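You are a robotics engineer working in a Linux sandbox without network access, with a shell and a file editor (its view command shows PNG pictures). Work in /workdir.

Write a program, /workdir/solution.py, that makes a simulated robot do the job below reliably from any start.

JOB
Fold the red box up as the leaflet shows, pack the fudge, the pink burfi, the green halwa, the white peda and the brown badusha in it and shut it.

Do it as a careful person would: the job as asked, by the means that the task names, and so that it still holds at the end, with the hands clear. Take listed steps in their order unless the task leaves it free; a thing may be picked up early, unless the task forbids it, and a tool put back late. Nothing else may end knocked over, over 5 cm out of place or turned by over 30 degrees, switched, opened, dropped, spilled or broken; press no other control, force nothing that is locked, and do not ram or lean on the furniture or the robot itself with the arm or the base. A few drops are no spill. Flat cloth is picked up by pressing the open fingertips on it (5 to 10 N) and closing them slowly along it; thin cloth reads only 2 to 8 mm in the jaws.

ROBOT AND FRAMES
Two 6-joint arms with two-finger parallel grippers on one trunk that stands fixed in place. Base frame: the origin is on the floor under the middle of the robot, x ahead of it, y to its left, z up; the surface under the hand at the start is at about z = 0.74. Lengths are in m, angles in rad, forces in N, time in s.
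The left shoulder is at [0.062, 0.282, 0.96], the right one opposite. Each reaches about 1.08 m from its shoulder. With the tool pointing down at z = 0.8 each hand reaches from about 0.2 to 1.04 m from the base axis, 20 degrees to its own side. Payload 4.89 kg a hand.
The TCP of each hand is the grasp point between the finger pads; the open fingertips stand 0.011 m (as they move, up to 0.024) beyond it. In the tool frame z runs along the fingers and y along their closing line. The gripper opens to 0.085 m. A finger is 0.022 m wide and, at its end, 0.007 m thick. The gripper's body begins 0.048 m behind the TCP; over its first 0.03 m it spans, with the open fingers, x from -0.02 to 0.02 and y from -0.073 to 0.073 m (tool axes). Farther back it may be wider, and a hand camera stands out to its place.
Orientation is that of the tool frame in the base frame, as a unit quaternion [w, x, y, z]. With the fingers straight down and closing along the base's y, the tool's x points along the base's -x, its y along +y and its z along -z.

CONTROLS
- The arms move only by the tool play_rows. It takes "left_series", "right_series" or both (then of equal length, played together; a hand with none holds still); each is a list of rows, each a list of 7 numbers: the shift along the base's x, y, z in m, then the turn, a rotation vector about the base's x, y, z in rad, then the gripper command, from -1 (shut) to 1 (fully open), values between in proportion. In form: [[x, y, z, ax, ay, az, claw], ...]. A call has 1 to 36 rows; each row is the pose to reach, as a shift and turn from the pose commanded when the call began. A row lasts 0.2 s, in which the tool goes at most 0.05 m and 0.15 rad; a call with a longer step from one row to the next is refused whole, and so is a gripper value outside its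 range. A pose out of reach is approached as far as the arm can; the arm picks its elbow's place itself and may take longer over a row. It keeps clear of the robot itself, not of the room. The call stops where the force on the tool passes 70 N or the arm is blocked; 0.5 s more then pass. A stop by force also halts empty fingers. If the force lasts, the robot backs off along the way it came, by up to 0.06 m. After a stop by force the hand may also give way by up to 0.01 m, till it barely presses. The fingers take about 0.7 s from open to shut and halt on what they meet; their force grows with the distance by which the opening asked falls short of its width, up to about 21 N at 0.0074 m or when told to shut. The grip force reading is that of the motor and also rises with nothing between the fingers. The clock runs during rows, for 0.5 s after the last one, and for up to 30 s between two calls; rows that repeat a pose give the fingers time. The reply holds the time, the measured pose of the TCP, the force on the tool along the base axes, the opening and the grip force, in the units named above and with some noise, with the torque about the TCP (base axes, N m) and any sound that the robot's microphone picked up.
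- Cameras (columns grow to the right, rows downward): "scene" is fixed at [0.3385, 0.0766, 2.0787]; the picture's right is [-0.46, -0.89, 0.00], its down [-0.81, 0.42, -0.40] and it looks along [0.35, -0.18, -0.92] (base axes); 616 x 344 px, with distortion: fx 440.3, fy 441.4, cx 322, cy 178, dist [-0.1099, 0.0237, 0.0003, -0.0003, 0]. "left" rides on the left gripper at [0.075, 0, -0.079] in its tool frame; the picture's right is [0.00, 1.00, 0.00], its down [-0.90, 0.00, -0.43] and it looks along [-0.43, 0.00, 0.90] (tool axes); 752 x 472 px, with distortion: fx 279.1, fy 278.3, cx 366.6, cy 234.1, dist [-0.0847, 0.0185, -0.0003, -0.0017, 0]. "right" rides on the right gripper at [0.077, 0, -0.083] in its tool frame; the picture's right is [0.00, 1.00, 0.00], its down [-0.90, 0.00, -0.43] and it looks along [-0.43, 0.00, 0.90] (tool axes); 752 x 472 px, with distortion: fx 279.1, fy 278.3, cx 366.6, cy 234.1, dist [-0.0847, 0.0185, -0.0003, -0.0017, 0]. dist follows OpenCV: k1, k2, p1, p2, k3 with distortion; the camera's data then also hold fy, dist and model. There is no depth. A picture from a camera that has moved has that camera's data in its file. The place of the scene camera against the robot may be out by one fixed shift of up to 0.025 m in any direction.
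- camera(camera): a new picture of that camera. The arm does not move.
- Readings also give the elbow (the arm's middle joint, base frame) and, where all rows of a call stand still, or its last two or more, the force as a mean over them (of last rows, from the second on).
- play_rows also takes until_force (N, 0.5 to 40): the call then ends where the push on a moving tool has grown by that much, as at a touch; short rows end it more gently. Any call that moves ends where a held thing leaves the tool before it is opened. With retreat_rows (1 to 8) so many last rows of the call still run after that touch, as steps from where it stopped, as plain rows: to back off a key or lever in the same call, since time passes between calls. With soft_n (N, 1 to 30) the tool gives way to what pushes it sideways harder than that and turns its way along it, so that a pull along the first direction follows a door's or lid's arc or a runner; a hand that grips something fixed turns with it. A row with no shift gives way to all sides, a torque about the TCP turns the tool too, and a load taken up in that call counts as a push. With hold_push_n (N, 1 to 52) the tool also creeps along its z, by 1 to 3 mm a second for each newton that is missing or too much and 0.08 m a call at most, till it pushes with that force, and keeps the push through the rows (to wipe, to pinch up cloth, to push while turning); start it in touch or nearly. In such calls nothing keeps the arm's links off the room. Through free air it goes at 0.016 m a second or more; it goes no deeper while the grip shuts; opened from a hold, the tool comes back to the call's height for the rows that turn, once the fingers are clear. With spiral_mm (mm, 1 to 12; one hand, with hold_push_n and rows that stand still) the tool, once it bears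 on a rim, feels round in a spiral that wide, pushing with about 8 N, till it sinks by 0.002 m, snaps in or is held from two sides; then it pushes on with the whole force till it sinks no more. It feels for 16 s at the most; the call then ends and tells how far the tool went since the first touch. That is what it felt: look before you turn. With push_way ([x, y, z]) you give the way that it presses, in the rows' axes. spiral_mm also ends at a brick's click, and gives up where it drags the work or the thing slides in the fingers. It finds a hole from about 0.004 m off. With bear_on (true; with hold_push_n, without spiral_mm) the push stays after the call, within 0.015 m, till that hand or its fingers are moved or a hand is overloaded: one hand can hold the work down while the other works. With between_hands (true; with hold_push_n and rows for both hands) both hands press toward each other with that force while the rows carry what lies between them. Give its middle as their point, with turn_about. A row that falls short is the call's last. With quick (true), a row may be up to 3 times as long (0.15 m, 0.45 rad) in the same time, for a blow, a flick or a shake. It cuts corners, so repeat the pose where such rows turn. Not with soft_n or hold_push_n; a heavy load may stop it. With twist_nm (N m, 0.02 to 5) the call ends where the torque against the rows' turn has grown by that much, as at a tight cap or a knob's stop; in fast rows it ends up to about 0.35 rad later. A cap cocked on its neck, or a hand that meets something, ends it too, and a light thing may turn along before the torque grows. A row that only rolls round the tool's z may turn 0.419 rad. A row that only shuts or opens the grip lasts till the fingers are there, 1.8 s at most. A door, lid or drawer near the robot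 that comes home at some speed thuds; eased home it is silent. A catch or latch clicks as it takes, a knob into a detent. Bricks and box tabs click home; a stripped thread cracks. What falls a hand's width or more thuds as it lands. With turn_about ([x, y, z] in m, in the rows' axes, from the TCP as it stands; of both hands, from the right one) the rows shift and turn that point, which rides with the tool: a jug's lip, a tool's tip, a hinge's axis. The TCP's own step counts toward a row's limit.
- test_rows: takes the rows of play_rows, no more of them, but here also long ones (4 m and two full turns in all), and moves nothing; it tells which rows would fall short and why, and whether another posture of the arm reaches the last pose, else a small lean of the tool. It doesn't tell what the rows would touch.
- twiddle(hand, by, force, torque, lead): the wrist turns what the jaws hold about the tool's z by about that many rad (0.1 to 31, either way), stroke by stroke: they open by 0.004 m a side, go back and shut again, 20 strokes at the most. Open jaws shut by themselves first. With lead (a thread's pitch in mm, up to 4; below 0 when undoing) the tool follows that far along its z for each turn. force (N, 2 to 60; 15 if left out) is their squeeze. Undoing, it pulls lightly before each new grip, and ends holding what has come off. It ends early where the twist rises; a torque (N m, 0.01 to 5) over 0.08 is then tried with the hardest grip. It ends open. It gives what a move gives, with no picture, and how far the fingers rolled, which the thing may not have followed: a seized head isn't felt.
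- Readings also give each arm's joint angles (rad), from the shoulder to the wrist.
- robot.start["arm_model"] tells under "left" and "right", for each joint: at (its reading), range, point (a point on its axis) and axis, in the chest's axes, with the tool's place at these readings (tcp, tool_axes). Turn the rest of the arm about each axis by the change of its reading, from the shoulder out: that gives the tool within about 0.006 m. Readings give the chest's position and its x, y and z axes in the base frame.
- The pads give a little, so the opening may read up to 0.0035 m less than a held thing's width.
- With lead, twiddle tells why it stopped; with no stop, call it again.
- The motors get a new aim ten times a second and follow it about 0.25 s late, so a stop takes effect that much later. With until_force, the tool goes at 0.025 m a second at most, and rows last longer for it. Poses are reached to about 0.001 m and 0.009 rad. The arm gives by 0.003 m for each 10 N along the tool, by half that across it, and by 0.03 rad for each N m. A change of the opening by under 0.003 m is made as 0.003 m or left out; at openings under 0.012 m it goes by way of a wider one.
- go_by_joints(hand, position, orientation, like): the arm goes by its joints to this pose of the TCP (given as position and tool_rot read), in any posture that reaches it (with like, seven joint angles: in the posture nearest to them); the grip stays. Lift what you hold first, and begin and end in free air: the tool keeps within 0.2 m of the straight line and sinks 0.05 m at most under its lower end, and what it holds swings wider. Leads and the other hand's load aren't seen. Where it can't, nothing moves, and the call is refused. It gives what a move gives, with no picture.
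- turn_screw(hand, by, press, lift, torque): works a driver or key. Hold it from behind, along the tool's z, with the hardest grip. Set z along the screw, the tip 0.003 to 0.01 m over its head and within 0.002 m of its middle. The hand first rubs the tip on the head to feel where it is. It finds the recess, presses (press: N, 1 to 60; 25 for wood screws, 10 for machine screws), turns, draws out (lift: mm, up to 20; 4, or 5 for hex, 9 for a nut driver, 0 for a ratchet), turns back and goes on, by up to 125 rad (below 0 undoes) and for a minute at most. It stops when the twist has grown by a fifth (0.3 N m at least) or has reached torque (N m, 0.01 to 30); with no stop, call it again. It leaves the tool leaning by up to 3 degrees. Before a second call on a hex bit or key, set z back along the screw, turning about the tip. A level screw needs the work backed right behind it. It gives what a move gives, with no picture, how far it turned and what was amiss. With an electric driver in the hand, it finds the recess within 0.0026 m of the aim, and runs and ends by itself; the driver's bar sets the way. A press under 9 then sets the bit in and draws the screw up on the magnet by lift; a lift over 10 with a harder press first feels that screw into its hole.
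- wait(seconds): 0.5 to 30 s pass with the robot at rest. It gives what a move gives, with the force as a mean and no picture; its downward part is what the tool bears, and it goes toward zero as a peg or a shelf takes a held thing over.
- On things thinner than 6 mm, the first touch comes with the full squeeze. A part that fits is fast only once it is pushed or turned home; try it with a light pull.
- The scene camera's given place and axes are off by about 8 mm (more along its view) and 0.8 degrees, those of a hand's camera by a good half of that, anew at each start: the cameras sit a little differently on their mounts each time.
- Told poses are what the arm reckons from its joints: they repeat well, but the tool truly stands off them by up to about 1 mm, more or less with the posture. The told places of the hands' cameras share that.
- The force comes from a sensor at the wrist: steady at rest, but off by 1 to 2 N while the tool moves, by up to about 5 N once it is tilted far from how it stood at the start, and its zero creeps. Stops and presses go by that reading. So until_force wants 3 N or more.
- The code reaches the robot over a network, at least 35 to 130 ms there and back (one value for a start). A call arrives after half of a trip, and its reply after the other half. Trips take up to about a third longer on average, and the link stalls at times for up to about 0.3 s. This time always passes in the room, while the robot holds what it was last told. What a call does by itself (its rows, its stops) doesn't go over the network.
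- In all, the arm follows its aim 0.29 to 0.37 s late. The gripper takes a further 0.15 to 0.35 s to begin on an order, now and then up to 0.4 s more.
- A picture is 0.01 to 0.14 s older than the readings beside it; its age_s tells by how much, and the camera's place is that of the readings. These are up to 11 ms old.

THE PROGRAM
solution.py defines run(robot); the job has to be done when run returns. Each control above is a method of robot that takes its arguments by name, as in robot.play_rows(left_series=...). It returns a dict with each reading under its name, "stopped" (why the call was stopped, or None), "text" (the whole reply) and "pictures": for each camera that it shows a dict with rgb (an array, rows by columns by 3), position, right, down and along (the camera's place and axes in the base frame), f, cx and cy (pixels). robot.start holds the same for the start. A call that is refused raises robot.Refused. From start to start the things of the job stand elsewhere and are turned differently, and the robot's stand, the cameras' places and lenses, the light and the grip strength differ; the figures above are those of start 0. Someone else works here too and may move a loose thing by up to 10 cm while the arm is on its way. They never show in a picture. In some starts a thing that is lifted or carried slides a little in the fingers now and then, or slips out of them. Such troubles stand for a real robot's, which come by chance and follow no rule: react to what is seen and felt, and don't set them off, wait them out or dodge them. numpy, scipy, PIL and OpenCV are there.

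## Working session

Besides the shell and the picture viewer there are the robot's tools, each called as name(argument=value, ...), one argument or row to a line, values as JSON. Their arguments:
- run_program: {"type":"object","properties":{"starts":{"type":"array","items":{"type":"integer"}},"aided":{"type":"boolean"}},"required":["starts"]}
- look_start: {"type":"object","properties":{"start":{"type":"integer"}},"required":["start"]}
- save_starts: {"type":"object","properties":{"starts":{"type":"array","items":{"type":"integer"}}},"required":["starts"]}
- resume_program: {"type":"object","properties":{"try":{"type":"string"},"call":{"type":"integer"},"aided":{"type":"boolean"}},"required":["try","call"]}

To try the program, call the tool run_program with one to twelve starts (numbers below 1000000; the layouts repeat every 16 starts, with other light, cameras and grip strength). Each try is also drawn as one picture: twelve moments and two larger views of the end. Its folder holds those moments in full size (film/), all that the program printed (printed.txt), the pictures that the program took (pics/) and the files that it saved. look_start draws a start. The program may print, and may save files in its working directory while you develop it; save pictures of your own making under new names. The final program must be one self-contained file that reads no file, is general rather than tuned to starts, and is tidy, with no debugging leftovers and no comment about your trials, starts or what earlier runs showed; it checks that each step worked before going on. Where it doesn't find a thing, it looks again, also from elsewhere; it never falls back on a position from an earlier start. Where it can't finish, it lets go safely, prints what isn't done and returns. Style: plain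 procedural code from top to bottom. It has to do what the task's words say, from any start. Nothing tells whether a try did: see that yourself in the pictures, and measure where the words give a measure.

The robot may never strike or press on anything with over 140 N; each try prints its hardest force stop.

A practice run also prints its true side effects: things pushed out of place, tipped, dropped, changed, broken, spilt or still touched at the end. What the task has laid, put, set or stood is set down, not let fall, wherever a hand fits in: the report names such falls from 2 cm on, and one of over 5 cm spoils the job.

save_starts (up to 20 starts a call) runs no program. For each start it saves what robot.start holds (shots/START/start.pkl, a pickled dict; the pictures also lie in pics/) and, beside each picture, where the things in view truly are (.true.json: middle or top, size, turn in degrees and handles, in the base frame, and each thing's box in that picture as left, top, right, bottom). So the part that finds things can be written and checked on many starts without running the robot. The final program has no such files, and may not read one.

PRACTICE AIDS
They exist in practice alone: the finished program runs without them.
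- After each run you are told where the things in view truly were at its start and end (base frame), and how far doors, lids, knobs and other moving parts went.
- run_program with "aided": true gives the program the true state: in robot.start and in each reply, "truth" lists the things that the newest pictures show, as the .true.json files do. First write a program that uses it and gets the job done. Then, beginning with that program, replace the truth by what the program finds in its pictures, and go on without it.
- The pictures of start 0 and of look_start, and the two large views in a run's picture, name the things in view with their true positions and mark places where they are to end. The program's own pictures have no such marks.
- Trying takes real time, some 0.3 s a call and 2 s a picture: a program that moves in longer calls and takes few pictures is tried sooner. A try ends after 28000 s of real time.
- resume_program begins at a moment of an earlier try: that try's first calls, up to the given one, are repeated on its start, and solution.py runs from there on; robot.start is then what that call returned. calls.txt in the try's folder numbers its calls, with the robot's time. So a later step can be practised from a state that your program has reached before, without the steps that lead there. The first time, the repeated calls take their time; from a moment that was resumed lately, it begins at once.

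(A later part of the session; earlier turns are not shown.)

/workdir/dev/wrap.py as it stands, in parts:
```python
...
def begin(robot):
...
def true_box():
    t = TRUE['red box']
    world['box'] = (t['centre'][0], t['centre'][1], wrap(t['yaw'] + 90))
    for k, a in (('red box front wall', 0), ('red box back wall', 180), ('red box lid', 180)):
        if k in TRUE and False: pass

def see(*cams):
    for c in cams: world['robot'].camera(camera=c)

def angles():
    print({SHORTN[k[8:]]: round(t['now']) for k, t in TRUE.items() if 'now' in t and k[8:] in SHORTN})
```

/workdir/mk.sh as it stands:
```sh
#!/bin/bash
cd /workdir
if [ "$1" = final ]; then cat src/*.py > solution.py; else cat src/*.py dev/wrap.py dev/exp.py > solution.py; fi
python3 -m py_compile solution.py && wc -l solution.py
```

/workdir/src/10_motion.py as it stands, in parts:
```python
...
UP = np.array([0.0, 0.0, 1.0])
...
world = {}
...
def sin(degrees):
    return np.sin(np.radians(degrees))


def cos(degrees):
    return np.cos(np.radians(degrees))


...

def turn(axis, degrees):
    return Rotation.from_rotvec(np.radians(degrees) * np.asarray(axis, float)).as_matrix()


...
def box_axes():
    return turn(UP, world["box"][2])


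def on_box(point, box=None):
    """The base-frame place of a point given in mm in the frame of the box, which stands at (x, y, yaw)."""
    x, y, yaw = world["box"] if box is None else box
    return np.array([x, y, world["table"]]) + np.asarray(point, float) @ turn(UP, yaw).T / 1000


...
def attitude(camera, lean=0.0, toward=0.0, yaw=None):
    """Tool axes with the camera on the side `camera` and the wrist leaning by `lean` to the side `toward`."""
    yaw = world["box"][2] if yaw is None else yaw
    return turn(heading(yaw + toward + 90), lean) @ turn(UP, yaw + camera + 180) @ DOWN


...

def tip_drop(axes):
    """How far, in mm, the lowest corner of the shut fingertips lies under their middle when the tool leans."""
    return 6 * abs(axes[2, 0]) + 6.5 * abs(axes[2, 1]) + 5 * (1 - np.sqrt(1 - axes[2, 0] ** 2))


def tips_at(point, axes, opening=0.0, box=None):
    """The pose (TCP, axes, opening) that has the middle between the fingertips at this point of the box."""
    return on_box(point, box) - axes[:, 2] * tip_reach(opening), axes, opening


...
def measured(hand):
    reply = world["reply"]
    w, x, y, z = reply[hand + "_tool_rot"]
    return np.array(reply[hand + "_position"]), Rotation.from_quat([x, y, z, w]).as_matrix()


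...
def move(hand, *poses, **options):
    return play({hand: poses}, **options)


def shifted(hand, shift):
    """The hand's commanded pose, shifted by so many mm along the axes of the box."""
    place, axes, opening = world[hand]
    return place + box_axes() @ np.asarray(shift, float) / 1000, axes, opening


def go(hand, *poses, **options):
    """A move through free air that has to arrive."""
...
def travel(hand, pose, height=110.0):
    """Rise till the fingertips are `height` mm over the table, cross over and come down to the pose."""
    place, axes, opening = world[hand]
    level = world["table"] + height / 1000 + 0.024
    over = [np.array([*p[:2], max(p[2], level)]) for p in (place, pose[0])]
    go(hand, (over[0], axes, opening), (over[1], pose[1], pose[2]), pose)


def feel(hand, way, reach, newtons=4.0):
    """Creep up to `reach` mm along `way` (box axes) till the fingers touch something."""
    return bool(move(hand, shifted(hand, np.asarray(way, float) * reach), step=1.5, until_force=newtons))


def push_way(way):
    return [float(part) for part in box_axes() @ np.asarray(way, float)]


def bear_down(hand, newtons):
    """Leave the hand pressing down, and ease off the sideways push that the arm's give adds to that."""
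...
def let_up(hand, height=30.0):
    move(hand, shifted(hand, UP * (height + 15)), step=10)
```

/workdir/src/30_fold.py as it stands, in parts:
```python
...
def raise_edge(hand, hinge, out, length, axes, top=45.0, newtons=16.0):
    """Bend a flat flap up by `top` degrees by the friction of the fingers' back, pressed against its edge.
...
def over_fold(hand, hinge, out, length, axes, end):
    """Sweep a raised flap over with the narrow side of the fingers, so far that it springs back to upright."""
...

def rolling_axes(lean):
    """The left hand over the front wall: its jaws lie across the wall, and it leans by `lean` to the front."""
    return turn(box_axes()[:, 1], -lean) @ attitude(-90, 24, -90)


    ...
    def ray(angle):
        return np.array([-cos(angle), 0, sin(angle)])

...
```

View /workdir/v/a.png

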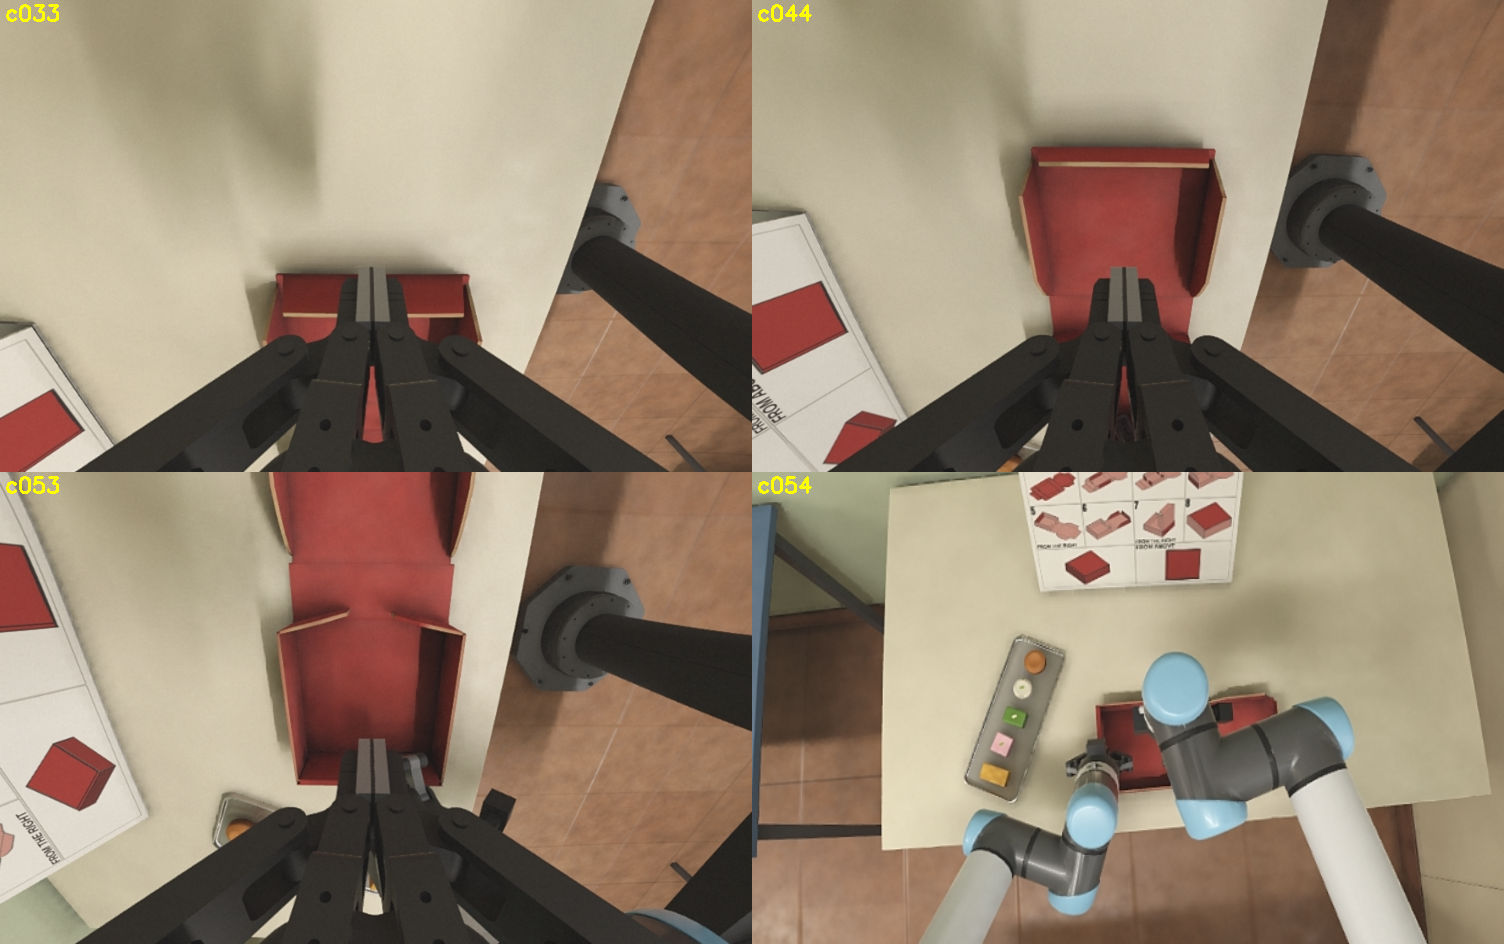

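```bash
cd /workdir
cat > dev/exp.py <<'E'

def swung(pose, hinge, angle):
    pivot, spin = on_box(hinge), turn(box_axes()[:, 1], -angle)
    return pivot + spin @ (pose[0] - pivot), spin @ pose[1], pose[2]

def run(robot):
    begin(robot); see('left'); true_box()
    world['left'] = (*world['left'][:2], 0.0)
    axes = attitude(0, 40, 0)
    pose = tips_at([215, -72, 18], axes, 30)
    travel('right', (pose[0] - axes[:, 2] * 0.05, axes, 30), 80)
    go('right', pose)
    move('right', (*world['right'][:2], 0.0), loaded=True)
    see('right', 'scene')
    start = world['right']
    for a in range(10, 71, 10):
        move('right', swung(start, [81.9, 0, 1.5], a - 5), swung(start, [81.9, 0, 1.5], a), step=10, loaded=True)
    see('right', 'scene')
    move('right', (*world['right'][:2], 30.0), loaded=True)
    see('right', 'scene')
    robot.wait(seconds=5)
    see('scene')
    angles()
E
./mk.sh
```

```text
444 solution.py
```

resume_program(
  try="033_start3",
  call=222,
  aided=true,
)

```text
start 3: the program ran to its end; ended at 468 s after 20 calls; force stops 0; side effects: wr sweet box front is still touched; wr sweet box inner is still touched; picture: runs/034_start3/film.png
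truly, at the start (base frame, m): red box middle [0.792, -0.128, 0.741], turned -160.0 degrees; fudge middle [0.74, 0.254, 0.755], turned -111.0 degrees; red box inside top [0.793, -0.13, 0.743], turned -160.0 degrees; pink burfi middle [0.794, 0.237, 0.754], turned -118.0 degrees; green halwa middle [0.843, 0.208, 0.754], turned -112.0 degrees; white peda middle [0.896, 0.191, 0.753], turned -114.0 degrees; brown badusha middle [0.945, 0.163, 0.754], turned -114.0 degrees; red box right side middle [0.696, -0.163, 0.741], turned to -0.0 degrees (shut 90.0, open 0.0); red box right front ear middle [0.659, -0.062, 0.741], turned to -0.0 degrees (shut 90.0, open 0.0); red box right back ear middle [0.733, -0.263, 0.741], turned to 0.0 degrees (shut 90.0, open 0.0); red box front wall middle [0.755, -0.027, 0.741], turned to -0.0 degrees (shut 90.0, open 0.0); red box wall top middle [0.745, 0.0, 0.741], turned to -0.0 degrees (shut 90.0, open 0.0)
truly, at the end (base frame, m): red box middle [0.765, -0.046, 0.742], turned 180.0 degrees; fudge middle [0.74, 0.254, 0.755], turned -111.0 degrees; red box inside top [0.765, -0.047, 0.743], turned 180.0 degrees; pink burfi middle [0.794, 0.237, 0.754], turned -118.0 degrees; green halwa middle [0.843, 0.208, 0.754], turned -112.0 degrees; white peda middle [0.896, 0.191, 0.753], turned -114.0 degrees; brown badusha middle [0.945, 0.163, 0.754], turned -114.0 degrees; red box inner wall middle [0.766, 0.03, 0.769], turned to 102.8 degrees (shut 90.0, open 0.0); red box front wall middle [0.766, 0.036, 0.767], turned to 89.7 degrees (shut 90.0, open 0.0); red box wall top middle [0.766, 0.033, 0.794], turned to 77.5 degrees (shut 90.0, open 0.0); red box right front ear middle [0.718, 0.033, 0.768], turned to 89.6 degrees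 (shut 90.0, open 0.0); red box right side middle [0.688, -0.046, 0.768], turned to 88.7 degrees (shut 90.0, open 0.0); red box left side middle [0.842, -0.046, 0.767], turned to 88.7 degrees (shut 90.0, open 0.0); red box right back ear middle [0.716, -0.128, 0.768], turned to 81.2 degrees (shut 90.0, open 0.0); red box right lid wing middle [0.693, -0.245, 0.798], turned to 90.1 degrees (shut 90.0, open 0.0); red box back wall middle [0.765, -0.153, 0.746], turned to 10.3 degrees (shut 90.0, open 0.0)
truly, parts that move: red box right side turns from 90 (shut) to 0 (open) degrees: -0 at the start, -0 to 88.8 on the way, 88.7 at the end; red box right front ear turns from 90 (shut) to 0 (open) degrees: -0 at the start, -0 to 90 on the way, 89.6 at the end; red box right back ear turns from 90 (shut) to 0 (open) degrees: 0 at the start, 0 to 81.2 on the way, 81.2 at the end; red box front wall turns from 90 (shut) to 0 (open) degrees: -0 at the start, -0 to 90.5 on the way, 89.7 at the end; red box wall top turns from 90 (shut) to 0 (open) degrees: -0 at the start, -0 to 80.5 on the way, 77.5 at the end; red box back wall turns from 90 (shut) to 0 (open) degrees: -0.1 at the start, -0.1 to 10.3 on the way, 10.3 at the end; red box lid turns from 90 (shut) to 0 (open) degrees: 0.1 at the start, 0 to 42.5 on the way, 33.1 at the end; red box left lid wing turns from 90 (shut) to 0 (open) degrees: 90.7 at the start, 90.7 to 90.7 on the way, 90.7 at the end
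{'IW': 103, 'WT': 78, 'FLAP': 91, 'RS': 89, 'LS': 89, 'LID': 33, 'LW': 91, 'RW': 90, 'RBE': 81, 'FW': 90, 'RFE': 90, 'LFE': 90, 'BW': 10}
```

```bash
cd /workdir && ./lg
```

```text
1 t0 see CAM left IW=100 FW=90 WT=80 RFE=90 FLAP=91 RS=89 LS=89 LW=91 
2 t446 travel r(247.1 -72.6 57.0) F(1.3 -1.0 -1.3) w29.9 g0.0 box=(0 0 2 y0 t0) RW=92 
3 t448  r(214.9 -72.4 18.6) F(1.6 -1.2 -1.3) w29.9 g0.0 
4 t449  r(214.3 -72.4 17.7) F(1.3 -1.4 -1.2) w2.9 g24.0 RW=90 
5 t0 see CAM right LFE=90 
6 t0 see CAM scene 
7 t451  r(209.7 -73.1 40.8) F(0.9 -0.8 -2.6) w2.9 g24.1 box=(-0 -1 3 y0 t1) LID=3 
8 t453  r(201.3 -72.8 62.0) F(2.8 -1.1 -2.6) w2.9 g24.2 box=(-1 0 4 y0 t1) LID=6 
9 t454  r(190.4 -72.7 81.8) F(5.4 -1.3 -3.3) w2.9 g23.7 box=(-1 0 6 y0 t2) LID=12 
10 t456  r(175.5 -73.0 98.0) F(5.9 -1.2 -2.9) w2.9 g24.4 box=(-1 0 7 y0 t3) LID=22 
11 t457  r(156.9 -72.9 112.3) F(5.4 -1.3 -2.9) w2.9 g23.3 box=(-1 0 8 y0 t3) LID=33 
12 t459  r(136.4 -72.8 122.9) F(5.8 -0.7 -3.7) w2.9 g23.9 box=(0 0 10 y0 t4) LID=42 
13 t460  r(112.2 -72.7 131.3) F(-0.7 0.0 -1.4) w2.9 g23.9 box=(1 -1 6 y0 t3) IW=102 WT=79 LID=33 
14 t0 see CAM right box=(1 -1 6 y0 t2) WT=78 
15 t0 see CAM scene 
16 t462  r(111.9 -72.6 132.6) F(-0.2 -0.2 1.1) w29.9 g0.2 box=(-0 -1 2 y0 t0) IW=103 RBE=81 BW=10 
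17 t0 see CAM right 
18 t0 see CAM scene 
19 t0 see CAM scene 
```

```bash
cd /workdir
cat > dev/exp.py <<'E'

def swung(pose, hinge, angle):
    pivot, spin = on_box(hinge), turn(box_axes()[:, 1], -angle)
    return pivot + spin @ (pose[0] - pivot), spin @ pose[1], pose[2]

def crimp_ear(side):
    axes = attitude(0)
    def jaws(u, opening, z=20):
        return tips_at([u, side * (79.5 - max(opening, 10) / 2), z], axes, opening)
    travel('right', jaws(112, 46), 75)
    move('right', jaws(85, 44), jaws(68, 38), jaws(56, 28), jaws(48, 16), jaws(46, 0), jaws(46, 0), step=5, loaded=True)
    see('right')
    move('right', jaws(48, 16), jaws(56, 28), jaws(68, 38), jaws(85, 44), jaws(100, 46), jaws(100, 46, 75), step=8, loaded=True)

def run(robot):
    begin(robot); see('left'); true_box()
    world['left'] = (*world['left'][:2], 0.0)
    for side in (-1, 1): crimp_ear(side)
    see('right')
    axes = attitude(0, 40, 0)
    pose = tips_at([215, -72, 18], axes, 30)
    travel('right', (pose[0] - axes[:, 2] * 0.05, axes, 30), 80)
    go('right', pose)
    move('right', (*world['right'][:2], 0.0), loaded=True)
    see('right', 'scene')
    start = world['right']
    for a in range(10, 71, 10):
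        move('right', swung(start, [81.9, 0, 1.5], a - 5), swung(start, [81.9, 0, 1.5], a), step=10, loaded=True)
    see('right', 'scene')
    move('right', (*world['right'][:2], 30.0), loaded=True)
    see('right', 'scene')
    robot.wait(seconds=5)
    see('scene')
    angles()
E
./mk.sh
```

```text
455 solution.py
```

resume_program(
  try="033_start3",
  call=222,
  aided=true,
)

```text
start 3: the program ran to its end; ended at 492 s after 30 calls; force stops 0; side effects: wr sweet box front is still touched; wr sweet box inner is still touched; picture: runs/035_start3/film.png
truly, at the start (base frame, m): red box middle [0.792, -0.128, 0.741], turned -160.0 degrees; fudge middle [0.74, 0.254, 0.755], turned -111.0 degrees; red box inside top [0.793, -0.13, 0.743], turned -160.0 degrees; pink burfi middle [0.794, 0.237, 0.754], turned -118.0 degrees; green halwa middle [0.843, 0.208, 0.754], turned -112.0 degrees; white peda middle [0.896, 0.191, 0.753], turned -114.0 degrees; brown badusha middle [0.945, 0.163, 0.754], turned -114.0 degrees; red box right side middle [0.696, -0.163, 0.741], turned to -0.0 degrees (shut 90.0, open 0.0); red box right front ear middle [0.659, -0.062, 0.741], turned to -0.0 degrees (shut 90.0, open 0.0); red box right back ear middle [0.733, -0.263, 0.741], turned to 0.0 degrees (shut 90.0, open 0.0); red box front wall middle [0.755, -0.027, 0.741], turned to -0.0 degrees (shut 90.0, open 0.0); red box wall top middle [0.745, 0.0, 0.741], turned to -0.0 degrees (shut 90.0, open 0.0)
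truly, at the end (base frame, m): red box middle [0.765, -0.046, 0.742], turned -180.0 degrees; fudge middle [0.74, 0.254, 0.755], turned -111.0 degrees; red box inside top [0.765, -0.047, 0.743], turned -180.0 degrees; pink burfi middle [0.794, 0.237, 0.754], turned -118.0 degrees; green halwa middle [0.843, 0.208, 0.754], turned -112.0 degrees; white peda middle [0.896, 0.191, 0.753], turned -114.0 degrees; brown badusha middle [0.945, 0.163, 0.754], turned -114.0 degrees; red box inner wall middle [0.765, 0.03, 0.769], turned to 100.6 degrees (shut 90.0, open 0.0); red box front wall middle [0.765, 0.036, 0.767], turned to 89.7 degrees (shut 90.0, open 0.0); red box wall top middle [0.765, 0.033, 0.793], turned to 79.8 degrees (shut 90.0, open 0.0); red box right front ear middle [0.718, 0.033, 0.767], turned to 89.6 degrees (shut 90.0, open 0.0); red box right side middle [0.689, -0.046, 0.767], turned to 89.6 degrees (shut 90.0, open 0.0); red box left side middle [0.842, -0.045, 0.767], turned to 89.6 degrees (shut 90.0, open 0.0); red box right back ear middle [0.717, -0.122, 0.767], turned to 94.2 degrees (shut 90.0, open 0.0); red box right lid wing middle [0.694, -0.25, 0.793], turned to 90.6 degrees (shut 90.0, open 0.0); red box back wall middle [0.766, -0.152, 0.748], turned to 15.8 degrees (shut 90.0, open 0.0)
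truly, parts that move: red box right side turns from 90 (shut) to 0 (open) degrees: -0 at the start, -0 to 89.7 on the way, 89.6 at the end; red box right front ear turns from 90 (shut) to 0 (open) degrees: -0 at the start, -0 to 89.9 on the way, 89.6 at the end; red box right back ear turns from 90 (shut) to 0 (open) degrees: 0 at the start, 0 to 172 on the way, 94.2 at the end; red box front wall turns from 90 (shut) to 0 (open) degrees: -0 at the start, -0 to 90.4 on the way, 89.7 at the end; red box wall top turns from 90 (shut) to 0 (open) degrees: -0 at the start, -0 to 80.3 on the way, 79.8 at the end; red box inner wall turns from 90 (shut) to 0 (open) degrees: 100.1 at the start, 100.1 to 100.6 on the way, 100.6 at the end; red box lid flap turns from 90 (shut) to 0 (open) degrees: 90.7 at the start, 90.7 to 90.7 on the way, 90.7 at the end; red box left side turns from 90 (shut) to 0 (open) degrees: 88.8 at the start, 88.8 to 89.7 on the way, 89.6 at the end
{'IW': 101, 'FW': 90, 'WT': 80, 'RFE': 90, 'FLAP': 91, 'RS': 90, 'LS': 90, 'LID': 3, 'LW': 91, 'RBE': 94, 'BW': 16, 'RW': 91, 'LBE': 92, 'LFE': 90}
```

```bash
cd /workdir && ./lg
```

```text
1 t0 see CAM left IW=100 FW=90 WT=80 RFE=90 FLAP=91 RS=89 LS=89 LW=91 
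2 t447 travel<crimp_ear r(111.5 -56.8 20.3) F(0.3 -0.4 0.4) w46.0 g0.0 box=(0 0 2 y0 t0) RBE=79 RW=92 LBE=76 
3 t452 crimp_ear r(45.7 -74.8 21.1) F(0.5 2.5 0.0) w8.8 g28.7 box=(-0 -1 2 y0 t0) RBE=172 RS=90 
4 t0 see<crimp_ear CAM right 
5 t456 crimp_ear r(99.9 -57.4 76.0) F(0.3 -0.2 -0.6) w46.9 g0.1 box=(0 0 2 y0 t0) RBE=94 
6 t458 travel<crimp_ear r(112.1 55.7 20.9) F(0.2 -0.4 0.1) w46.9 g0.1 
7 t462 crimp_ear r(47.9 74.1 20.8) F(6.3 -0.3 0.7) w8.4 g28.6 box=(-3 0 2 y0 t0) LBE=172 LS=90 BW=-1 
8 t0 see<crimp_ear CAM right LFE=90 
9 t467 crimp_ear r(99.8 55.8 75.9) F(0.3 -0.4 -0.6) w46.9 g0.0 box=(-0 -1 2 y0 t0) LBE=92 BW=0 
10 t0 see CAM right 
11 t469 travel r(247.2 -72.6 57.1) F(1.4 -1.3 -1.1) w29.9 g0.1 
12 t470  r(215.2 -72.7 19.0) F(1.7 -1.1 -1.5) w29.9 g0.1 
13 t471  r(215.1 -71.9 18.4) F(1.6 -1.1 -1.5) w29.9 g0.0 
14 t473  r(214.4 -72.0 17.3) F(1.7 -1.6 -1.5) w2.9 g23.8 RW=90 
15 t0 see CAM right 
16 t0 see CAM scene 
17 t475  r(209.7 -71.9 39.7) F(1.4 -1.1 -2.1) w2.9 g24.1 box=(-0 -1 3 y0 t1) LID=3 
18 t476  r(201.0 -72.1 61.3) F(3.7 -1.2 -2.4) w2.9 g23.9 box=(-1 -1 3 y0 t1) LID=5 
19 t478  r(189.2 -71.8 81.4) F(4.2 -1.1 -1.6) w2.9 g23.2 box=(-1 0 3 y0 t1) LID=6 
20 t480  r(173.9 -72.4 98.6) F(3.9 -1.3 -0.9) w2.9 g23.0 box=(-1 -1 3 y0 t1) LID=5 
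21 t481  r(155.5 -72.1 113.5) F(3.5 -1.1 0.4) w2.9 g24.3 box=(-1 0 2 y0 t1) LID=4 
22 t483  r(134.6 -72.6 124.7) F(2.9 -1.2 1.1) w2.9 g24.1 box=(-1 -1 2 y0 t0) LID=3 
23 t484  r(113.3 -72.0 131.2) F(2.1 -1.2 1.7) w2.9 g23.7 box=(-1 0 2 y0 t0) IW=101 RW=91 
24 t0 see CAM right 
25 t0 see CAM scene 
26 t486  r(111.5 -72.1 131.9) F(-0.0 -0.2 1.6) w29.9 g0.0 box=(-0 -1 2 y0 t0) BW=16 
27 t0 see CAM right 
28 t0 see CAM scene 
29 t0 see CAM scene 
```

```bash
cd /workdir
cp dev/exp.py dev/exp035.py; tail -1 runs/035_start3/calls.txt
cat > dev/exp.py <<'E'

def run(robot):
    begin(robot); see('left'); true_box()
    move('left', (*world['left'][:2], 30.0), loaded=True)
    let_up('left', 50)
    travel('right', tips_at([300, 0, 130], attitude(0)), 130)
    axes = attitude(-90, 40, 200)
    travel('left', tips_at([-80, -66, 68], axes), 70)
    feel('left', -UP, 16)
    bear_down('left', 12)
    see('left'); true_box()
    axes = attitude(0)
    L = 204.5
    def at(a): return tips_at([81.9 + L * cos(a) + 11, 0, 1.5 + L * sin(a) - 18], axes)
    go('right', tips_at([300, 0, 48], axes))
    for a in np.arange(20, 92, 10):
        move('right', at(a - 3), at(a + 2), step=10, loaded=True)
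    see('right', 'scene')
    for a in np.arange(10, 91, 8):
        r = 135
        corner = np.array([81.9 - r * sin(a) + 1.5 * cos(a), 0, 52.4 + r * cos(a) + 1.5 * sin(a)])
        move('right', tips_at(corner + [6 + 5 * cos(a), 0, -5 + 5 * sin(a)], axes), step=8, loaded=True, until_force=8)
        if a in (34, 58, 74): see('scene', 'left')
    see('right', 'scene')
    let_up('right', 60); see('right', 'left', 'scene')
    angles()
E
./mk.sh
```

```text
252 492.3 s camera
447 solution.py
```

resume_program(
  try="035_start3",
  call=249,
  aided=true,
)

```text
start 3: the program ran to its end; ended at 534 s after 42 calls; force stops 0; side effects: none; picture: runs/036_start3/film.png
truly, at the start (base frame, m): red box middle [0.792, -0.128, 0.741], turned -160.0 degrees; fudge middle [0.74, 0.254, 0.755], turned -111.0 degrees; red box inside top [0.793, -0.13, 0.743], turned -160.0 degrees; pink burfi middle [0.794, 0.237, 0.754], turned -118.0 degrees; green halwa middle [0.843, 0.208, 0.754], turned -112.0 degrees; white peda middle [0.896, 0.191, 0.753], turned -114.0 degrees; brown badusha middle [0.945, 0.163, 0.754], turned -114.0 degrees; red box right side middle [0.696, -0.163, 0.741], turned to -0.0 degrees (shut 90.0, open 0.0); red box right front ear middle [0.659, -0.062, 0.741], turned to -0.0 degrees (shut 90.0, open 0.0); red box right back ear middle [0.733, -0.263, 0.741], turned to 0.0 degrees (shut 90.0, open 0.0); red box front wall middle [0.755, -0.027, 0.741], turned to -0.0 degrees (shut 90.0, open 0.0); red box wall top middle [0.745, 0.0, 0.741], turned to -0.0 degrees (shut 90.0, open 0.0)
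truly, at the end (base frame, m): red box middle [0.777, -0.035, 0.741], turned -164.0 degrees; fudge middle [0.74, 0.254, 0.755], turned -111.0 degrees; red box inside top [0.777, -0.037, 0.743], turned -164.0 degrees; pink burfi middle [0.794, 0.237, 0.754], turned -118.0 degrees; green halwa middle [0.843, 0.208, 0.754], turned -112.0 degrees; white peda middle [0.896, 0.191, 0.753], turned -114.0 degrees; brown badusha middle [0.945, 0.163, 0.754], turned -114.0 degrees; red box right front ear middle [0.709, 0.027, 0.767], turned to 89.6 degrees (shut 90.0, open 0.0); red box wall top middle [0.755, 0.04, 0.793], turned to 78.0 degrees (shut 90.0, open 0.0); red box front wall middle [0.754, 0.043, 0.767], turned to 89.6 degrees (shut 90.0, open 0.0); red box inner wall middle [0.756, 0.036, 0.769], turned to 101.0 degrees (shut 90.0, open 0.0); red box right side middle [0.703, -0.057, 0.767], turned to 89.6 degrees (shut 90.0, open 0.0); red box lid flap middle [0.809, -0.147, 0.932], turned to 89.7 degrees (shut 90.0, open 0.0); red box right lid wing middle [0.738, -0.159, 0.86], turned to 90.5 degrees (shut 90.0, open 0.0); red box left side middle [0.85, -0.014, 0.767], turned to 89.6 degrees (shut 90.0, open 0.0); red box left lid wing middle [0.876, -0.119, 0.86], turned to 90.6 degrees (shut 90.0, open 0.0)
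truly, parts that move: red box right side turns from 90 (shut) to 0 (open) degrees: -0 at the start, -0 to 89.7 on the way, 89.6 at the end; red box right front ear turns from 90 (shut) to 0 (open) degrees: -0 at the start, -0 to 89.9 on the way, 89.6 at the end; red box right back ear turns from 90 (shut) to 0 (open) degrees: 0 at the start, 0 to 172 on the way, 93.4 at the end; red box front wall turns from 90 (shut) to 0 (open) degrees: -0 at the start, -0 to 90.5 on the way, 89.6 at the end; red box wall top turns from 90 (shut) to 0 (open) degrees: -0 at the start, -0 to 80.3 on the way, 78 at the end; red box inner wall turns from 90 (shut) to 0 (open) degrees: 100.1 at the start, 100.1 to 101 on the way, 101 at the end; red box lid flap turns from 90 (shut) to 0 (open) degrees: 90.7 at the start, 89.7 to 90.7 on the way, 89.7 at the end; red box left side turns from 90 (shut) to 0 (open) degrees: 88.8 at the start, 88.8 to 89.7 on the way, 89.6 at the end
{'IW': 101, 'FW': 90, 'WT': 78, 'RFE': 90, 'RS': 90, 'LS': 90, 'RBE': 93, 'RW': 90, 'BW': 90, 'FLAP': 90, 'LID': 37, 'LW': 91}
```

```bash
cd /workdir && ./lg
```

```text
1 t0 see CAM left IW=101 FW=90 WT=80 RFE=90 RS=90 LS=90 RBE=94 RW=91 BW=16 
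2 t488  l(-78.2 0.5 13.7) F(-0.5 0.3 1.4) w30.4 g0.1 box=(-1 0 1 y0 t0) WT=78 
3 t490 let_up l(-78.2 1.2 62.7) F(0.1 0.6 1.1) w30.4 g0.1 left hand out of reach, approached as far as the arm can: row 6 (row 6: the arm would meet the other arm; short by 0.007 m and 0.0 rad)
4 t492 travel r(300.1 0.2 129.8) F(0.1 -1.0 0.3) FLAP=90 LID=-3 
5 t495 travel l(-80.1 -66.6 68.2) F(-1.7 -0.8 1.7) LW=91 
6 t497 feel l(-80.2 -66.7 56.8) F(-2.0 -0.9 2.3) box=(1 -0 1 y1 t0) LID=-2 STOP 10 (left hand): touch
7 t499 bear_down l(-80.3 -66.4 47.5) F(-2.1 -0.5 2.3) box=(5 -1 1 y2 t0) 
8 t0 see CAM left 
9 t501  r(300.0 0.3 48.2) F(0.6 -0.5 0.6) box=(0 0 1 y0 t0) 
10 t502  r(284.3 0.2 60.4) F(3.9 0.6 0.7) box=(-1 0 2 y0 t0) 
11 t504  r(268.0 0.5 92.6) F(4.2 0.5 1.7) box=(-2 0 2 y0 t0) LID=0 
12 t506  r(245.1 0.2 119.6) F(1.1 -0.2 -0.2) box=(-1 1 2 y1 t0) LID=2 
13 t507  r(218.9 0.4 144.6) F(1.2 -0.1 -0.3) LID=4 
14 t509  r(189.0 0.3 164.1) F(1.3 -0.3 -0.4) box=(-2 1 2 y1 t0) LID=6 
15 t510  r(156.5 1.0 177.8) F(0.9 -0.2 0.0) box=(-2 1 2 y2 t0) LID=8 
16 t512  r(121.6 0.2 185.7) F(1.4 -0.1 0.3) box=(-3 1 2 y3 t0) LID=9 
17 t514  r(85.6 0.0 187.6) F(1.4 -0.0 -0.1) box=(-4 1 2 y3 t0) 
18 t0 see CAM right 
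19 t0 see CAM scene 
20 t515  r(71.3 0.6 181.0) F(1.3 -0.7 0.6) box=(-5 2 2 y5 t0) 
21 t517  r(53.0 0.4 177.2) F(1.4 -0.1 1.1) box=(-6 3 2 y6 t0) LID=15 RW=90 
22 t518  r(35.0 0.4 171.6) F(1.1 0.3 0.4) box=(-7 4 2 y7 t0) LID=23 
23 t520  r(17.9 0.6 163.0) F(1.4 -0.0 0.6) box=(-9 5 2 y9 t0) LID=31 BW=91 
24 t0 see CAM scene 
25 t0 see CAM left 
26 t522  r(2.6 0.4 152.1) F(1.2 -0.0 1.1) box=(-11 7 2 y10 t0) LID=39 
27 t523  r(-10.9 0.1 138.8) F(1.0 0.1 0.5) box=(-12 8 2 y11 t0) LID=47 
28 t525  r(-23.2 0.8 124.4) F(1.0 -0.0 0.9) box=(-14 10 1 y13 t0) LID=55 
29 t0 see CAM scene box=(-14 10 2 y13 t0) 
30 t0 see CAM left BW=90 
31 t526  r(-32.5 0.5 108.7) F(1.1 -0.1 0.9) box=(-15 12 1 y13 t0) LID=64 
32 t528  r(-39.9 0.5 90.6) F(0.8 -0.5 1.3) box=(-15 13 1 y14 t0) LID=72 
33 t0 see CAM scene 
34 t0 see CAM left 
35 t530  r(-40.5 0.9 89.9) F(0.8 -0.3 2.3) LID=73 STOP 3 (right hand): touch
36 t531  r(-40.6 0.9 89.8) F(1.0 -0.7 2.2) STOP 2 (right hand): touch
37 t0 see CAM right 
38 t0 see CAM scene 
39 t533 let_up r(-40.0 0.2 164.4) F(0.4 -0.8 -0.6) box=(-16 14 1 y14 t0) LID=37 RBE=93 
40 t0 see CAM right 
41 t0 see CAM left 
42 t0 see CAM scene 
```

```bash
cd /workdir
cat > dev/exp.py <<'E'

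def run(robot):
    begin(robot); see('left', 'scene'); true_box()
    move('left', shifted('left', [-25, 0, 20]))
    axes = attitude(-90, 40, 180)
    go('left', tips_at([-105, 0, 66], axes))
    see('left')
    move('right', *[world['right']] * 3, hold_push_n=3, push_way=push_way(-UP), bear_on=True)
    for u in (-88, -84, -81, -78, -75, -72):
        move('left', tips_at([u, 0, 66], axes), step=2, loaded=True)
    see('left')
    move('right', shifted('right', [0, 0, -4]), step=2, loaded=True)
    go('left', tips_at([-105, 0, 70], axes))
    see('left')
    for k in range(6):
        if move('right', shifted('right', [0, 0, -8]), step=2, until_force=10): break
    see('left', 'scene')
    let_up('right', 60); see('right', 'left', 'scene')
    robot.wait(seconds=10)
    see('scene')
    angles()
E
./mk.sh
```

```text
442 solution.py
```

resume_program(
  try="036_start3",
  call=285,
  aided=true,
)

```text
start 3: the program ran to its end; ended at 568 s after 29 calls; force stops 0; side effects: wr sweet box lid is still touched; picture: runs/037_start3/film.png
truly, at the start (base frame, m): red box middle [0.792, -0.128, 0.741], turned -160.0 degrees; fudge middle [0.74, 0.254, 0.755], turned -111.0 degrees; red box inside top [0.793, -0.13, 0.743], turned -160.0 degrees; pink burfi middle [0.794, 0.237, 0.754], turned -118.0 degrees; green halwa middle [0.843, 0.208, 0.754], turned -112.0 degrees; white peda middle [0.896, 0.191, 0.753], turned -114.0 degrees; brown badusha middle [0.945, 0.163, 0.754], turned -114.0 degrees; red box right side middle [0.696, -0.163, 0.741], turned to -0.0 degrees (shut 90.0, open 0.0); red box right front ear middle [0.659, -0.062, 0.741], turned to -0.0 degrees (shut 90.0, open 0.0); red box right back ear middle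 [0.733, -0.263, 0.741], turned to 0.0 degrees (shut 90.0, open 0.0); red box front wall middle [0.755, -0.027, 0.741], turned to -0.0 degrees (shut 90.0, open 0.0); red box wall top middle [0.745, 0.0, 0.741], turned to -0.0 degrees (shut 90.0, open 0.0)
truly, at the end (base frame, m): red box middle [0.777, -0.038, 0.742], turned -164.0 degrees; fudge middle [0.74, 0.254, 0.755], turned -111.0 degrees; red box inside top [0.778, -0.039, 0.743], turned -164.0 degrees; pink burfi middle [0.794, 0.237, 0.754], turned -118.0 degrees; green halwa middle [0.843, 0.208, 0.754], turned -112.0 degrees; white peda middle [0.896, 0.191, 0.753], turned -114.0 degrees; brown badusha middle [0.945, 0.163, 0.754], turned -114.0 degrees; red box lid flap middle [0.762, 0.017, 0.847], turned to 91.0 degrees (shut 90.0, open 0.0); red box wall top middle [0.756, 0.038, 0.793], turned to 77.8 degrees (shut 90.0, open 0.0); red box front wall middle [0.755, 0.041, 0.767], turned to 89.6 degrees (shut 90.0, open 0.0); red box inner wall middle [0.757, 0.034, 0.769], turned to 101.2 degrees (shut 90.0, open 0.0); red box lid middle [0.783, -0.056, 0.829], turned to 67.2 degrees (shut 90.0, open 0.0); red box right lid wing middle [0.71, -0.064, 0.814], turned to 90.5 degrees (shut 90.0, open 0.0); red box left lid wing middle [0.848, -0.025, 0.814], turned to 90.6 degrees (shut 90.0, open 0.0); red box right side middle [0.704, -0.059, 0.767], turned to 89.6 degrees (shut 90.0, open 0.0); red box left side middle [0.851, -0.017, 0.767], turned to 89.6 degrees (shut 90.0, open 0.0)
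truly, parts that move: red box right side turns from 90 (shut) to 0 (open) degrees: -0 at the start, -0 to 89.7 on the way, 89.6 at the end; red box right front ear turns from 90 (shut) to 0 (open) degrees: -0 at the start, -0 to 90 on the way, 89.6 at the end; red box right back ear turns from 90 (shut) to 0 (open) degrees: 0 at the start, 0 to 94.2 on the way, 94.2 at the end; red box front wall turns from 90 (shut) to 0 (open) degrees: -0 at the start, -0 to 90.5 on the way, 89.6 at the end; red box wall top turns from 90 (shut) to 0 (open) degrees: -0 at the start, -0 to 79.8 on the way, 77.8 at the end; red box inner wall turns from 90 (shut) to 0 (open) degrees: 100.6 at the start, 100.6 to 101.2 on the way, 101.2 at the end; red box left front ear turns from 90 (shut) to 0 (open) degrees: 89.6 at the start, 89.6 to 89.6 on the way, 89.6 at the end; red box left side turns from 90 (shut) to 0 (open) degrees: 89.7 at the start, 89.6 to 89.7 on the way, 89.6 at the end
{'RFE': 90, 'LID': 67, 'FLAP': 91, 'WT': 78, 'FW': 90, 'IW': 101, 'RW': 90, 'LW': 91, 'RS': 90, 'LFE': 90, 'LS': 90, 'BW': 84}
```

```bash
cd /workdir && ./lg
```

```text
1 t0 see CAM left LID=73 FLAP=90 WT=78 FW=90 IW=101 RW=90 LW=91 RS=90 LFE=90 LS=90 
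2 t0 see CAM scene 
3 t532  l(-113.4 -54.9 52.5) F(-2.1 -0.5 2.2) box=(-1 0 1 y0 t0) FLAP=89 
4 t533  l(-104.7 0.2 65.8) F(-2.0 -0.5 1.9) 
5 t0 see CAM left 
6 t535  r(-27.6 -5.3 89.5) F(0.2 -0.3 2.8) 
7 t538  l(-87.6 0.3 65.5) F(-2.7 -0.1 2.2) 
8 t539  l(-83.5 0.2 65.6) F(-2.5 0.1 2.0) 
9 t540  l(-80.3 0.2 65.8) F(-2.7 -0.2 1.6) 
10 t541  l(-78.1 0.3 66.4) F(-4.3 0.7 2.9) box=(0 0 1 y0 t0) FLAP=90 
11 t542  l(-75.9 0.3 66.2) F(-6.0 0.9 3.4) box=(0 1 1 y0 t0) FLAP=93 
12 t543  l(-71.7 0.3 66.0) F(-3.6 -0.2 1.7) box=(1 1 1 y0 t0) FLAP=102 LID=74 
13 t0 see CAM left RFE=90 
14 t545  r(-27.8 -5.1 82.8) F(-0.0 -0.7 1.4) box=(2 0 1 y0 t0) FLAP=99 LID=76 
15 t546  l(-104.4 0.7 69.4) F(-2.4 -0.7 2.2) FLAP=97 
16 t0 see CAM left 
17 t547  r(-27.5 -5.1 75.3) F(-0.1 -0.4 1.1) LID=80 FLAP=96 
18 t549  r(-27.6 -5.0 67.2) F(-0.2 -0.5 1.3) LID=84 FLAP=95 
19 t550  r(-28.0 -5.0 59.4) F(0.2 -0.3 1.3) LID=87 FLAP=92 
20 t552  r(-28.0 -5.2 50.9) F(-0.1 -0.6 1.4) LID=92 FLAP=91 
21 t554  r(-28.0 -5.2 49.4) F(-0.2 0.2 2.1) STOP 4 (right hand): touch
22 t0 see CAM left 
23 t0 see CAM scene 
24 t556 let_up r(-27.6 -5.4 124.4) F(0.4 -0.5 0.2) box=(2 0 2 y0 t0) LID=67 
25 t0 see CAM right box=(2 0 1 y0 t0) BW=84 
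26 t0 see CAM left 
27 t0 see CAM scene 
28 t0 see CAM scene box=(2 0 2 y0 t0) 
```

```bash
cd /workdir
python3 - <<'E'
s=open('src/10_motion.py').read()
old=s[s.index('def tip_drop(axes):'):s.index('def tips_at')]
new='''def tip_drop(axes, normal=UP):
    """How far, in mm, the middle of the shut fingertips stands off a face (normal in base axes) that they touch."""
    across, thick = abs(axes[:, 0] @ normal), abs(axes[:, 1] @ normal)
    return 6 * across + 6.5 * thick + 5 * (1 - np.sqrt(max(0.0, 1 - across ** 2)))


'''
s=s.replace(old,new)
s=s.replace('''def turn(axis, degrees):''','''def ray(elevation):
    return np.array([cos(elevation), 0.0, sin(elevation)])


def turn(axis, degrees):''')
open('src/10_motion.py','w').write(s)
s=open('src/30_fold.py').read()
s=s.replace('''def rolling_axes(lean):''','''def rolling_axes(lean, back=24.0):''').replace('attitude(-90, 24, -90)','attitude(-90, back, -90)')
s+='''

def crimp_ear(side):
    """Squeeze a back ear against its side, so that it no longer springs out over the back wall."""
    def jaws(u, opening, z=20):
        return tips_at([u, side * (79.5 - max(opening, 10) / 2), z], attitude(0), opening)

    route = [jaws(85, 44), jaws(68, 38), jaws(56, 28), jaws(48, 16)]
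    travel("right", jaws(112, 46), 75)
    move("right", *route, jaws(46, 0), jaws(46, 0), step=5, loaded=True)
    move("right", *route[::-1], jaws(100, 46), jaws(100, 46, 75), step=8, loaded=True)


def swung(pose, hinge, angle):
    pivot, spin = on_box(hinge), turn(box_axes()[:, 1], -angle)
    return pivot + spin @ (pose[0] - pivot), spin @ pose[1], pose[2]


def raise_back_wall():
    axes = attitude(0, 48, 0)
    grip = tips_at([215, -72, 18], axes, 30)
    travel("right", (grip[0] - axes[:, 2] * 0.05, axes, 30), 80)
    go("right", grip)
    move("right", (*grip[:2], 0.0), loaded=True)
    route = [swung(world["right"], [81.9, 0, 1.5], angle) for angle in range(5, 96, 5)]
    move("right", *route, step=12, loaded=True)
    see('right', 'scene')
    move("right", *route[-2:5:-1], step=12, loaded=True)
    move("right", (*world["right"][:2], 30.0), loaded=True)
    place, axes, _ = world["right"]
    go("right", (place - axes[:, 2] * 0.06, axes, 30))
'''
open('src/30_fold.py','w').write(s)
open('src/50_shut.py','w').write('''

# ---------------------------------------------------------------- shutting

LID_HINGE = np.array([85.5, 0.0, 52.3])


def sweep_lid():
    """Push the back wall up and the lid two thirds over, against the left hand in front of the box."""
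    travel("left", tips_at([-90, 0, 25], rolling_axes(50, 15)), 90)
    route = [tips_at(ray(angle) * 204.5 + [93, 0, -16.5], attitude(0)) for angle in range(15, 91, 5)]
    for angle in range(10, 61, 5):
        axes, normal = attitude(0, np.interp(angle, [10, 55], [0, 40]), 0), ray(angle)
        touch = [81.9, 0, 52.4] + ray(90 + angle) * np.interp(angle, [10, 60], [135, 80]) + normal * 1.5
        route.append(tips_at(touch + normal * tip_drop(axes, box_axes() @ normal), axes))
    travel("right", tips_at([325, 0, 40], attitude(0)), 150)
    move("right", *route, step=10, loaded=True)


def corner_pose(lid, flap, clear=0.0):
    """The left hand with one pad on the lid and one on its flap, when the lid points at the elevation `lid`
    and the flap is bent by `flap`."""
    crease = LID_HINGE + 152 * ray(lid)
    on_lid = crease - 30 * ray(lid) + 1.5 * ray(lid - 90)
    on_flap = crease + 22 * ray(lid + flap) + 1.5 * ray(lid + flap - 90)
    span = on_lid - on_flap
    axes = rolling_axes(np.degrees(np.arctan2(span[2], span[0])), 15)
    middle = (on_lid + on_flap) / 2 + UP * (tip_drop(rolling_axes(0, 15)) + clear)
    return tips_at(middle, axes, float(np.linalg.norm(span)))


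def tuck_flap():
    go("left", shifted("left", [-45, 0, 0]), shifted("left", [-45, 0, 120]), corner_pose(150, 50, 30))
    see('left', 'scene')
    move("left", corner_pose(150, 50), corner_pose(154, 55), step=6, loaded=True)
    see('left', 'scene')
    axes = attitude(0, 25, 0)
    stop = np.array([86.2 + tip_drop(axes, box_axes()[:, 0]), 0, 34])
    go("right", shifted("right", [40, 0, 15]), tips_at(stop + [20, 0, 50], axes), tips_at(stop + [20, 0, 0], axes))
    move("right", tips_at(stop, axes), step=4, loaded=True)
    see('right', 'scene')
    for lid, flap in ((155, 65), (156, 75), (157, 85), (158, 95), (159, 103), (163, 103), (167, 103)):
        move("left", corner_pose(lid, flap), step=4, loaded=True)
        see('scene')
    on_lid = LID_HINGE + 122 * ray(167) + 1.5 * ray(77)
    route = [tips_at(on_lid - 20 * ray(lean) + UP * 1.7, rolling_axes(lean, 15), 40) for lean in (25, 15, 5, -3)]
    move("left", *route, step=5, loaded=True)
    see('left', 'scene')
    feel("left", -UP, 32, 9)
    see('left', 'scene')
    let_up("left", 70)
    see('left', 'scene')
    go("right", shifted("right", [30, 0, 0]), shifted("right", [30, 0, 100]))
    see('right', 'scene')
''')
E
cat > dev/exp.py <<'E'

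def run(robot):
    begin(robot); see('right'); true_box()
    world['left'] = (*measured('left'), 0.0)
    bear_down('left', 45)
    go('right', tips_at([355, 0, 40], attitude(0)))
    over_fold('right', (285, 0), 0, 42.5, attitude(0), 100)
    see('right')
    let_up('left', 70); see('left'); true_box()
    travel('left', tips_at([-78.5, 0, 14], rolling_axes(0), 30))
    move('left', (*world['left'][:2], 0.0), loaded=True)
    see('left'); true_box()
    for side in (-1, 1): crimp_ear(side)
    move('left', (*world['left'][:2], 30.0), loaded=True)
    let_up('left', 60); see('left'); true_box()
    go('left', tips_at([-200, -50, 150], rolling_axes(0), 30))
    raise_back_wall()
    see('right', 'scene'); true_box()
    sweep_lid()
    see('right', 'scene')
    tuck_flap()
    robot.wait(seconds=10)
    see('scene')
    angles()
E
./mk.sh; grep -n camera runs/033_start3/calls.txt | tail -12 | head -6
```

```text
535 solution.py
187:187 371.0 s camera
192:192 386.2 s camera
198:198 396.3 s camera
200:200 399.8 s camera
212:212 419.6 s camera
218:218 435.7 s camera
```

resume_program(
  try="033_start3",
  call=211,
  aided=true,
)

```text
start 3: the program ran to its end; ended at 563 s after 81 calls; force stops 0; side effects: none; picture: runs/038_start3/film.png
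truly, at the start (base frame, m): red box middle [0.792, -0.128, 0.741], turned -160.0 degrees; fudge middle [0.74, 0.254, 0.755], turned -111.0 degrees; red box inside top [0.793, -0.13, 0.743], turned -160.0 degrees; pink burfi middle [0.794, 0.237, 0.754], turned -118.0 degrees; green halwa middle [0.843, 0.208, 0.754], turned -112.0 degrees; white peda middle [0.896, 0.191, 0.753], turned -114.0 degrees; brown badusha middle [0.945, 0.163, 0.754], turned -114.0 degrees; red box right side middle [0.696, -0.163, 0.741], turned to -0.0 degrees (shut 90.0, open 0.0); red box right front ear middle [0.659, -0.062, 0.741], turned to -0.0 degrees (shut 90.0, open 0.0); red box right back ear middle [0.733, -0.263, 0.741], turned to 0.0 degrees (shut 90.0, open 0.0); red box front wall middle [0.755, -0.027, 0.741], turned to -0.0 degrees (shut 90.0, open 0.0); red box wall top middle [0.745, 0.0, 0.741], turned to -0.0 degrees (shut 90.0, open 0.0)
truly, at the end (base frame, m): red box middle [0.774, -0.038, 0.742], turned 179.0 degrees; fudge middle [0.74, 0.254, 0.755], turned -111.0 degrees; red box inside top [0.774, -0.04, 0.743], turned 179.0 degrees; pink burfi middle [0.794, 0.237, 0.754], turned -118.0 degrees; green halwa middle [0.843, 0.208, 0.754], turned -112.0 degrees; white peda middle [0.896, 0.191, 0.753], turned -114.0 degrees; brown badusha middle [0.945, 0.163, 0.754], turned -114.0 degrees; red box wall top middle [0.776, 0.041, 0.793], turned to 78.6 degrees (shut 90.0, open 0.0); red box lid middle [0.769, -0.238, 0.778], turned to 29.4 degrees (shut 90.0, open 0.0); red box inner wall middle [0.776, 0.037, 0.769], turned to 100.4 degrees (shut 90.0, open 0.0); red box right lid wing middle [0.695, -0.229, 0.797], turned to 84.2 degrees (shut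 90.0, open 0.0); red box left lid wing middle [0.841, -0.233, 0.797], turned to 90.6 degrees (shut 90.0, open 0.0); red box front wall middle [0.776, 0.044, 0.767], turned to 89.6 degrees (shut 90.0, open 0.0); red box right front ear middle [0.728, 0.042, 0.767], turned to 89.6 degrees (shut 90.0, open 0.0); red box lid flap middle [0.767, -0.308, 0.836], turned to 51.6 degrees (shut 90.0, open 0.0); red box left front ear middle [0.823, 0.039, 0.767], turned to 89.6 degrees (shut 90.0, open 0.0)
truly, parts that move: red box right side turns from 90 (shut) to 0 (open) degrees: -0 at the start, -0 to 89.8 on the way, 89.8 at the end; red box right front ear turns from 90 (shut) to 0 (open) degrees: -0 at the start, -0 to 89.6 on the way, 89.6 at the end; red box right back ear turns from 90 (shut) to 0 (open) degrees: 0 at the start, 0 to 172 on the way, 93.3 at the end; red box front wall turns from 90 (shut) to 0 (open) degrees: -0 at the start, -0 to 89.9 on the way, 89.6 at the end; red box wall top turns from 90 (shut) to 0 (open) degrees: -0 at the start, -0 to 80.5 on the way, 78.6 at the end; red box back wall turns from 90 (shut) to 0 (open) degrees: -0.1 at the start, -1.9 to 11.6 on the way, -1 at the end; red box lid turns from 90 (shut) to 0 (open) degrees: 0.1 at the start, -0 to 70.5 on the way, 29.4 at the end; red box left lid wing turns from 90 (shut) to 0 (open) degrees: 90.7 at the start, 90.6 to 90.7 on the way, 90.6 at the end
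{'BW': -1, 'LID': 29, 'FLAP': 52, 'RBE': 93, 'RW': 84, 'LBE': 93, 'LW': 91, 'RS': 90, 'LS': 89, 'IW': 100, 'WT': 79, 'LFE': 90, 'FW': 90, 'RFE': 90}
```

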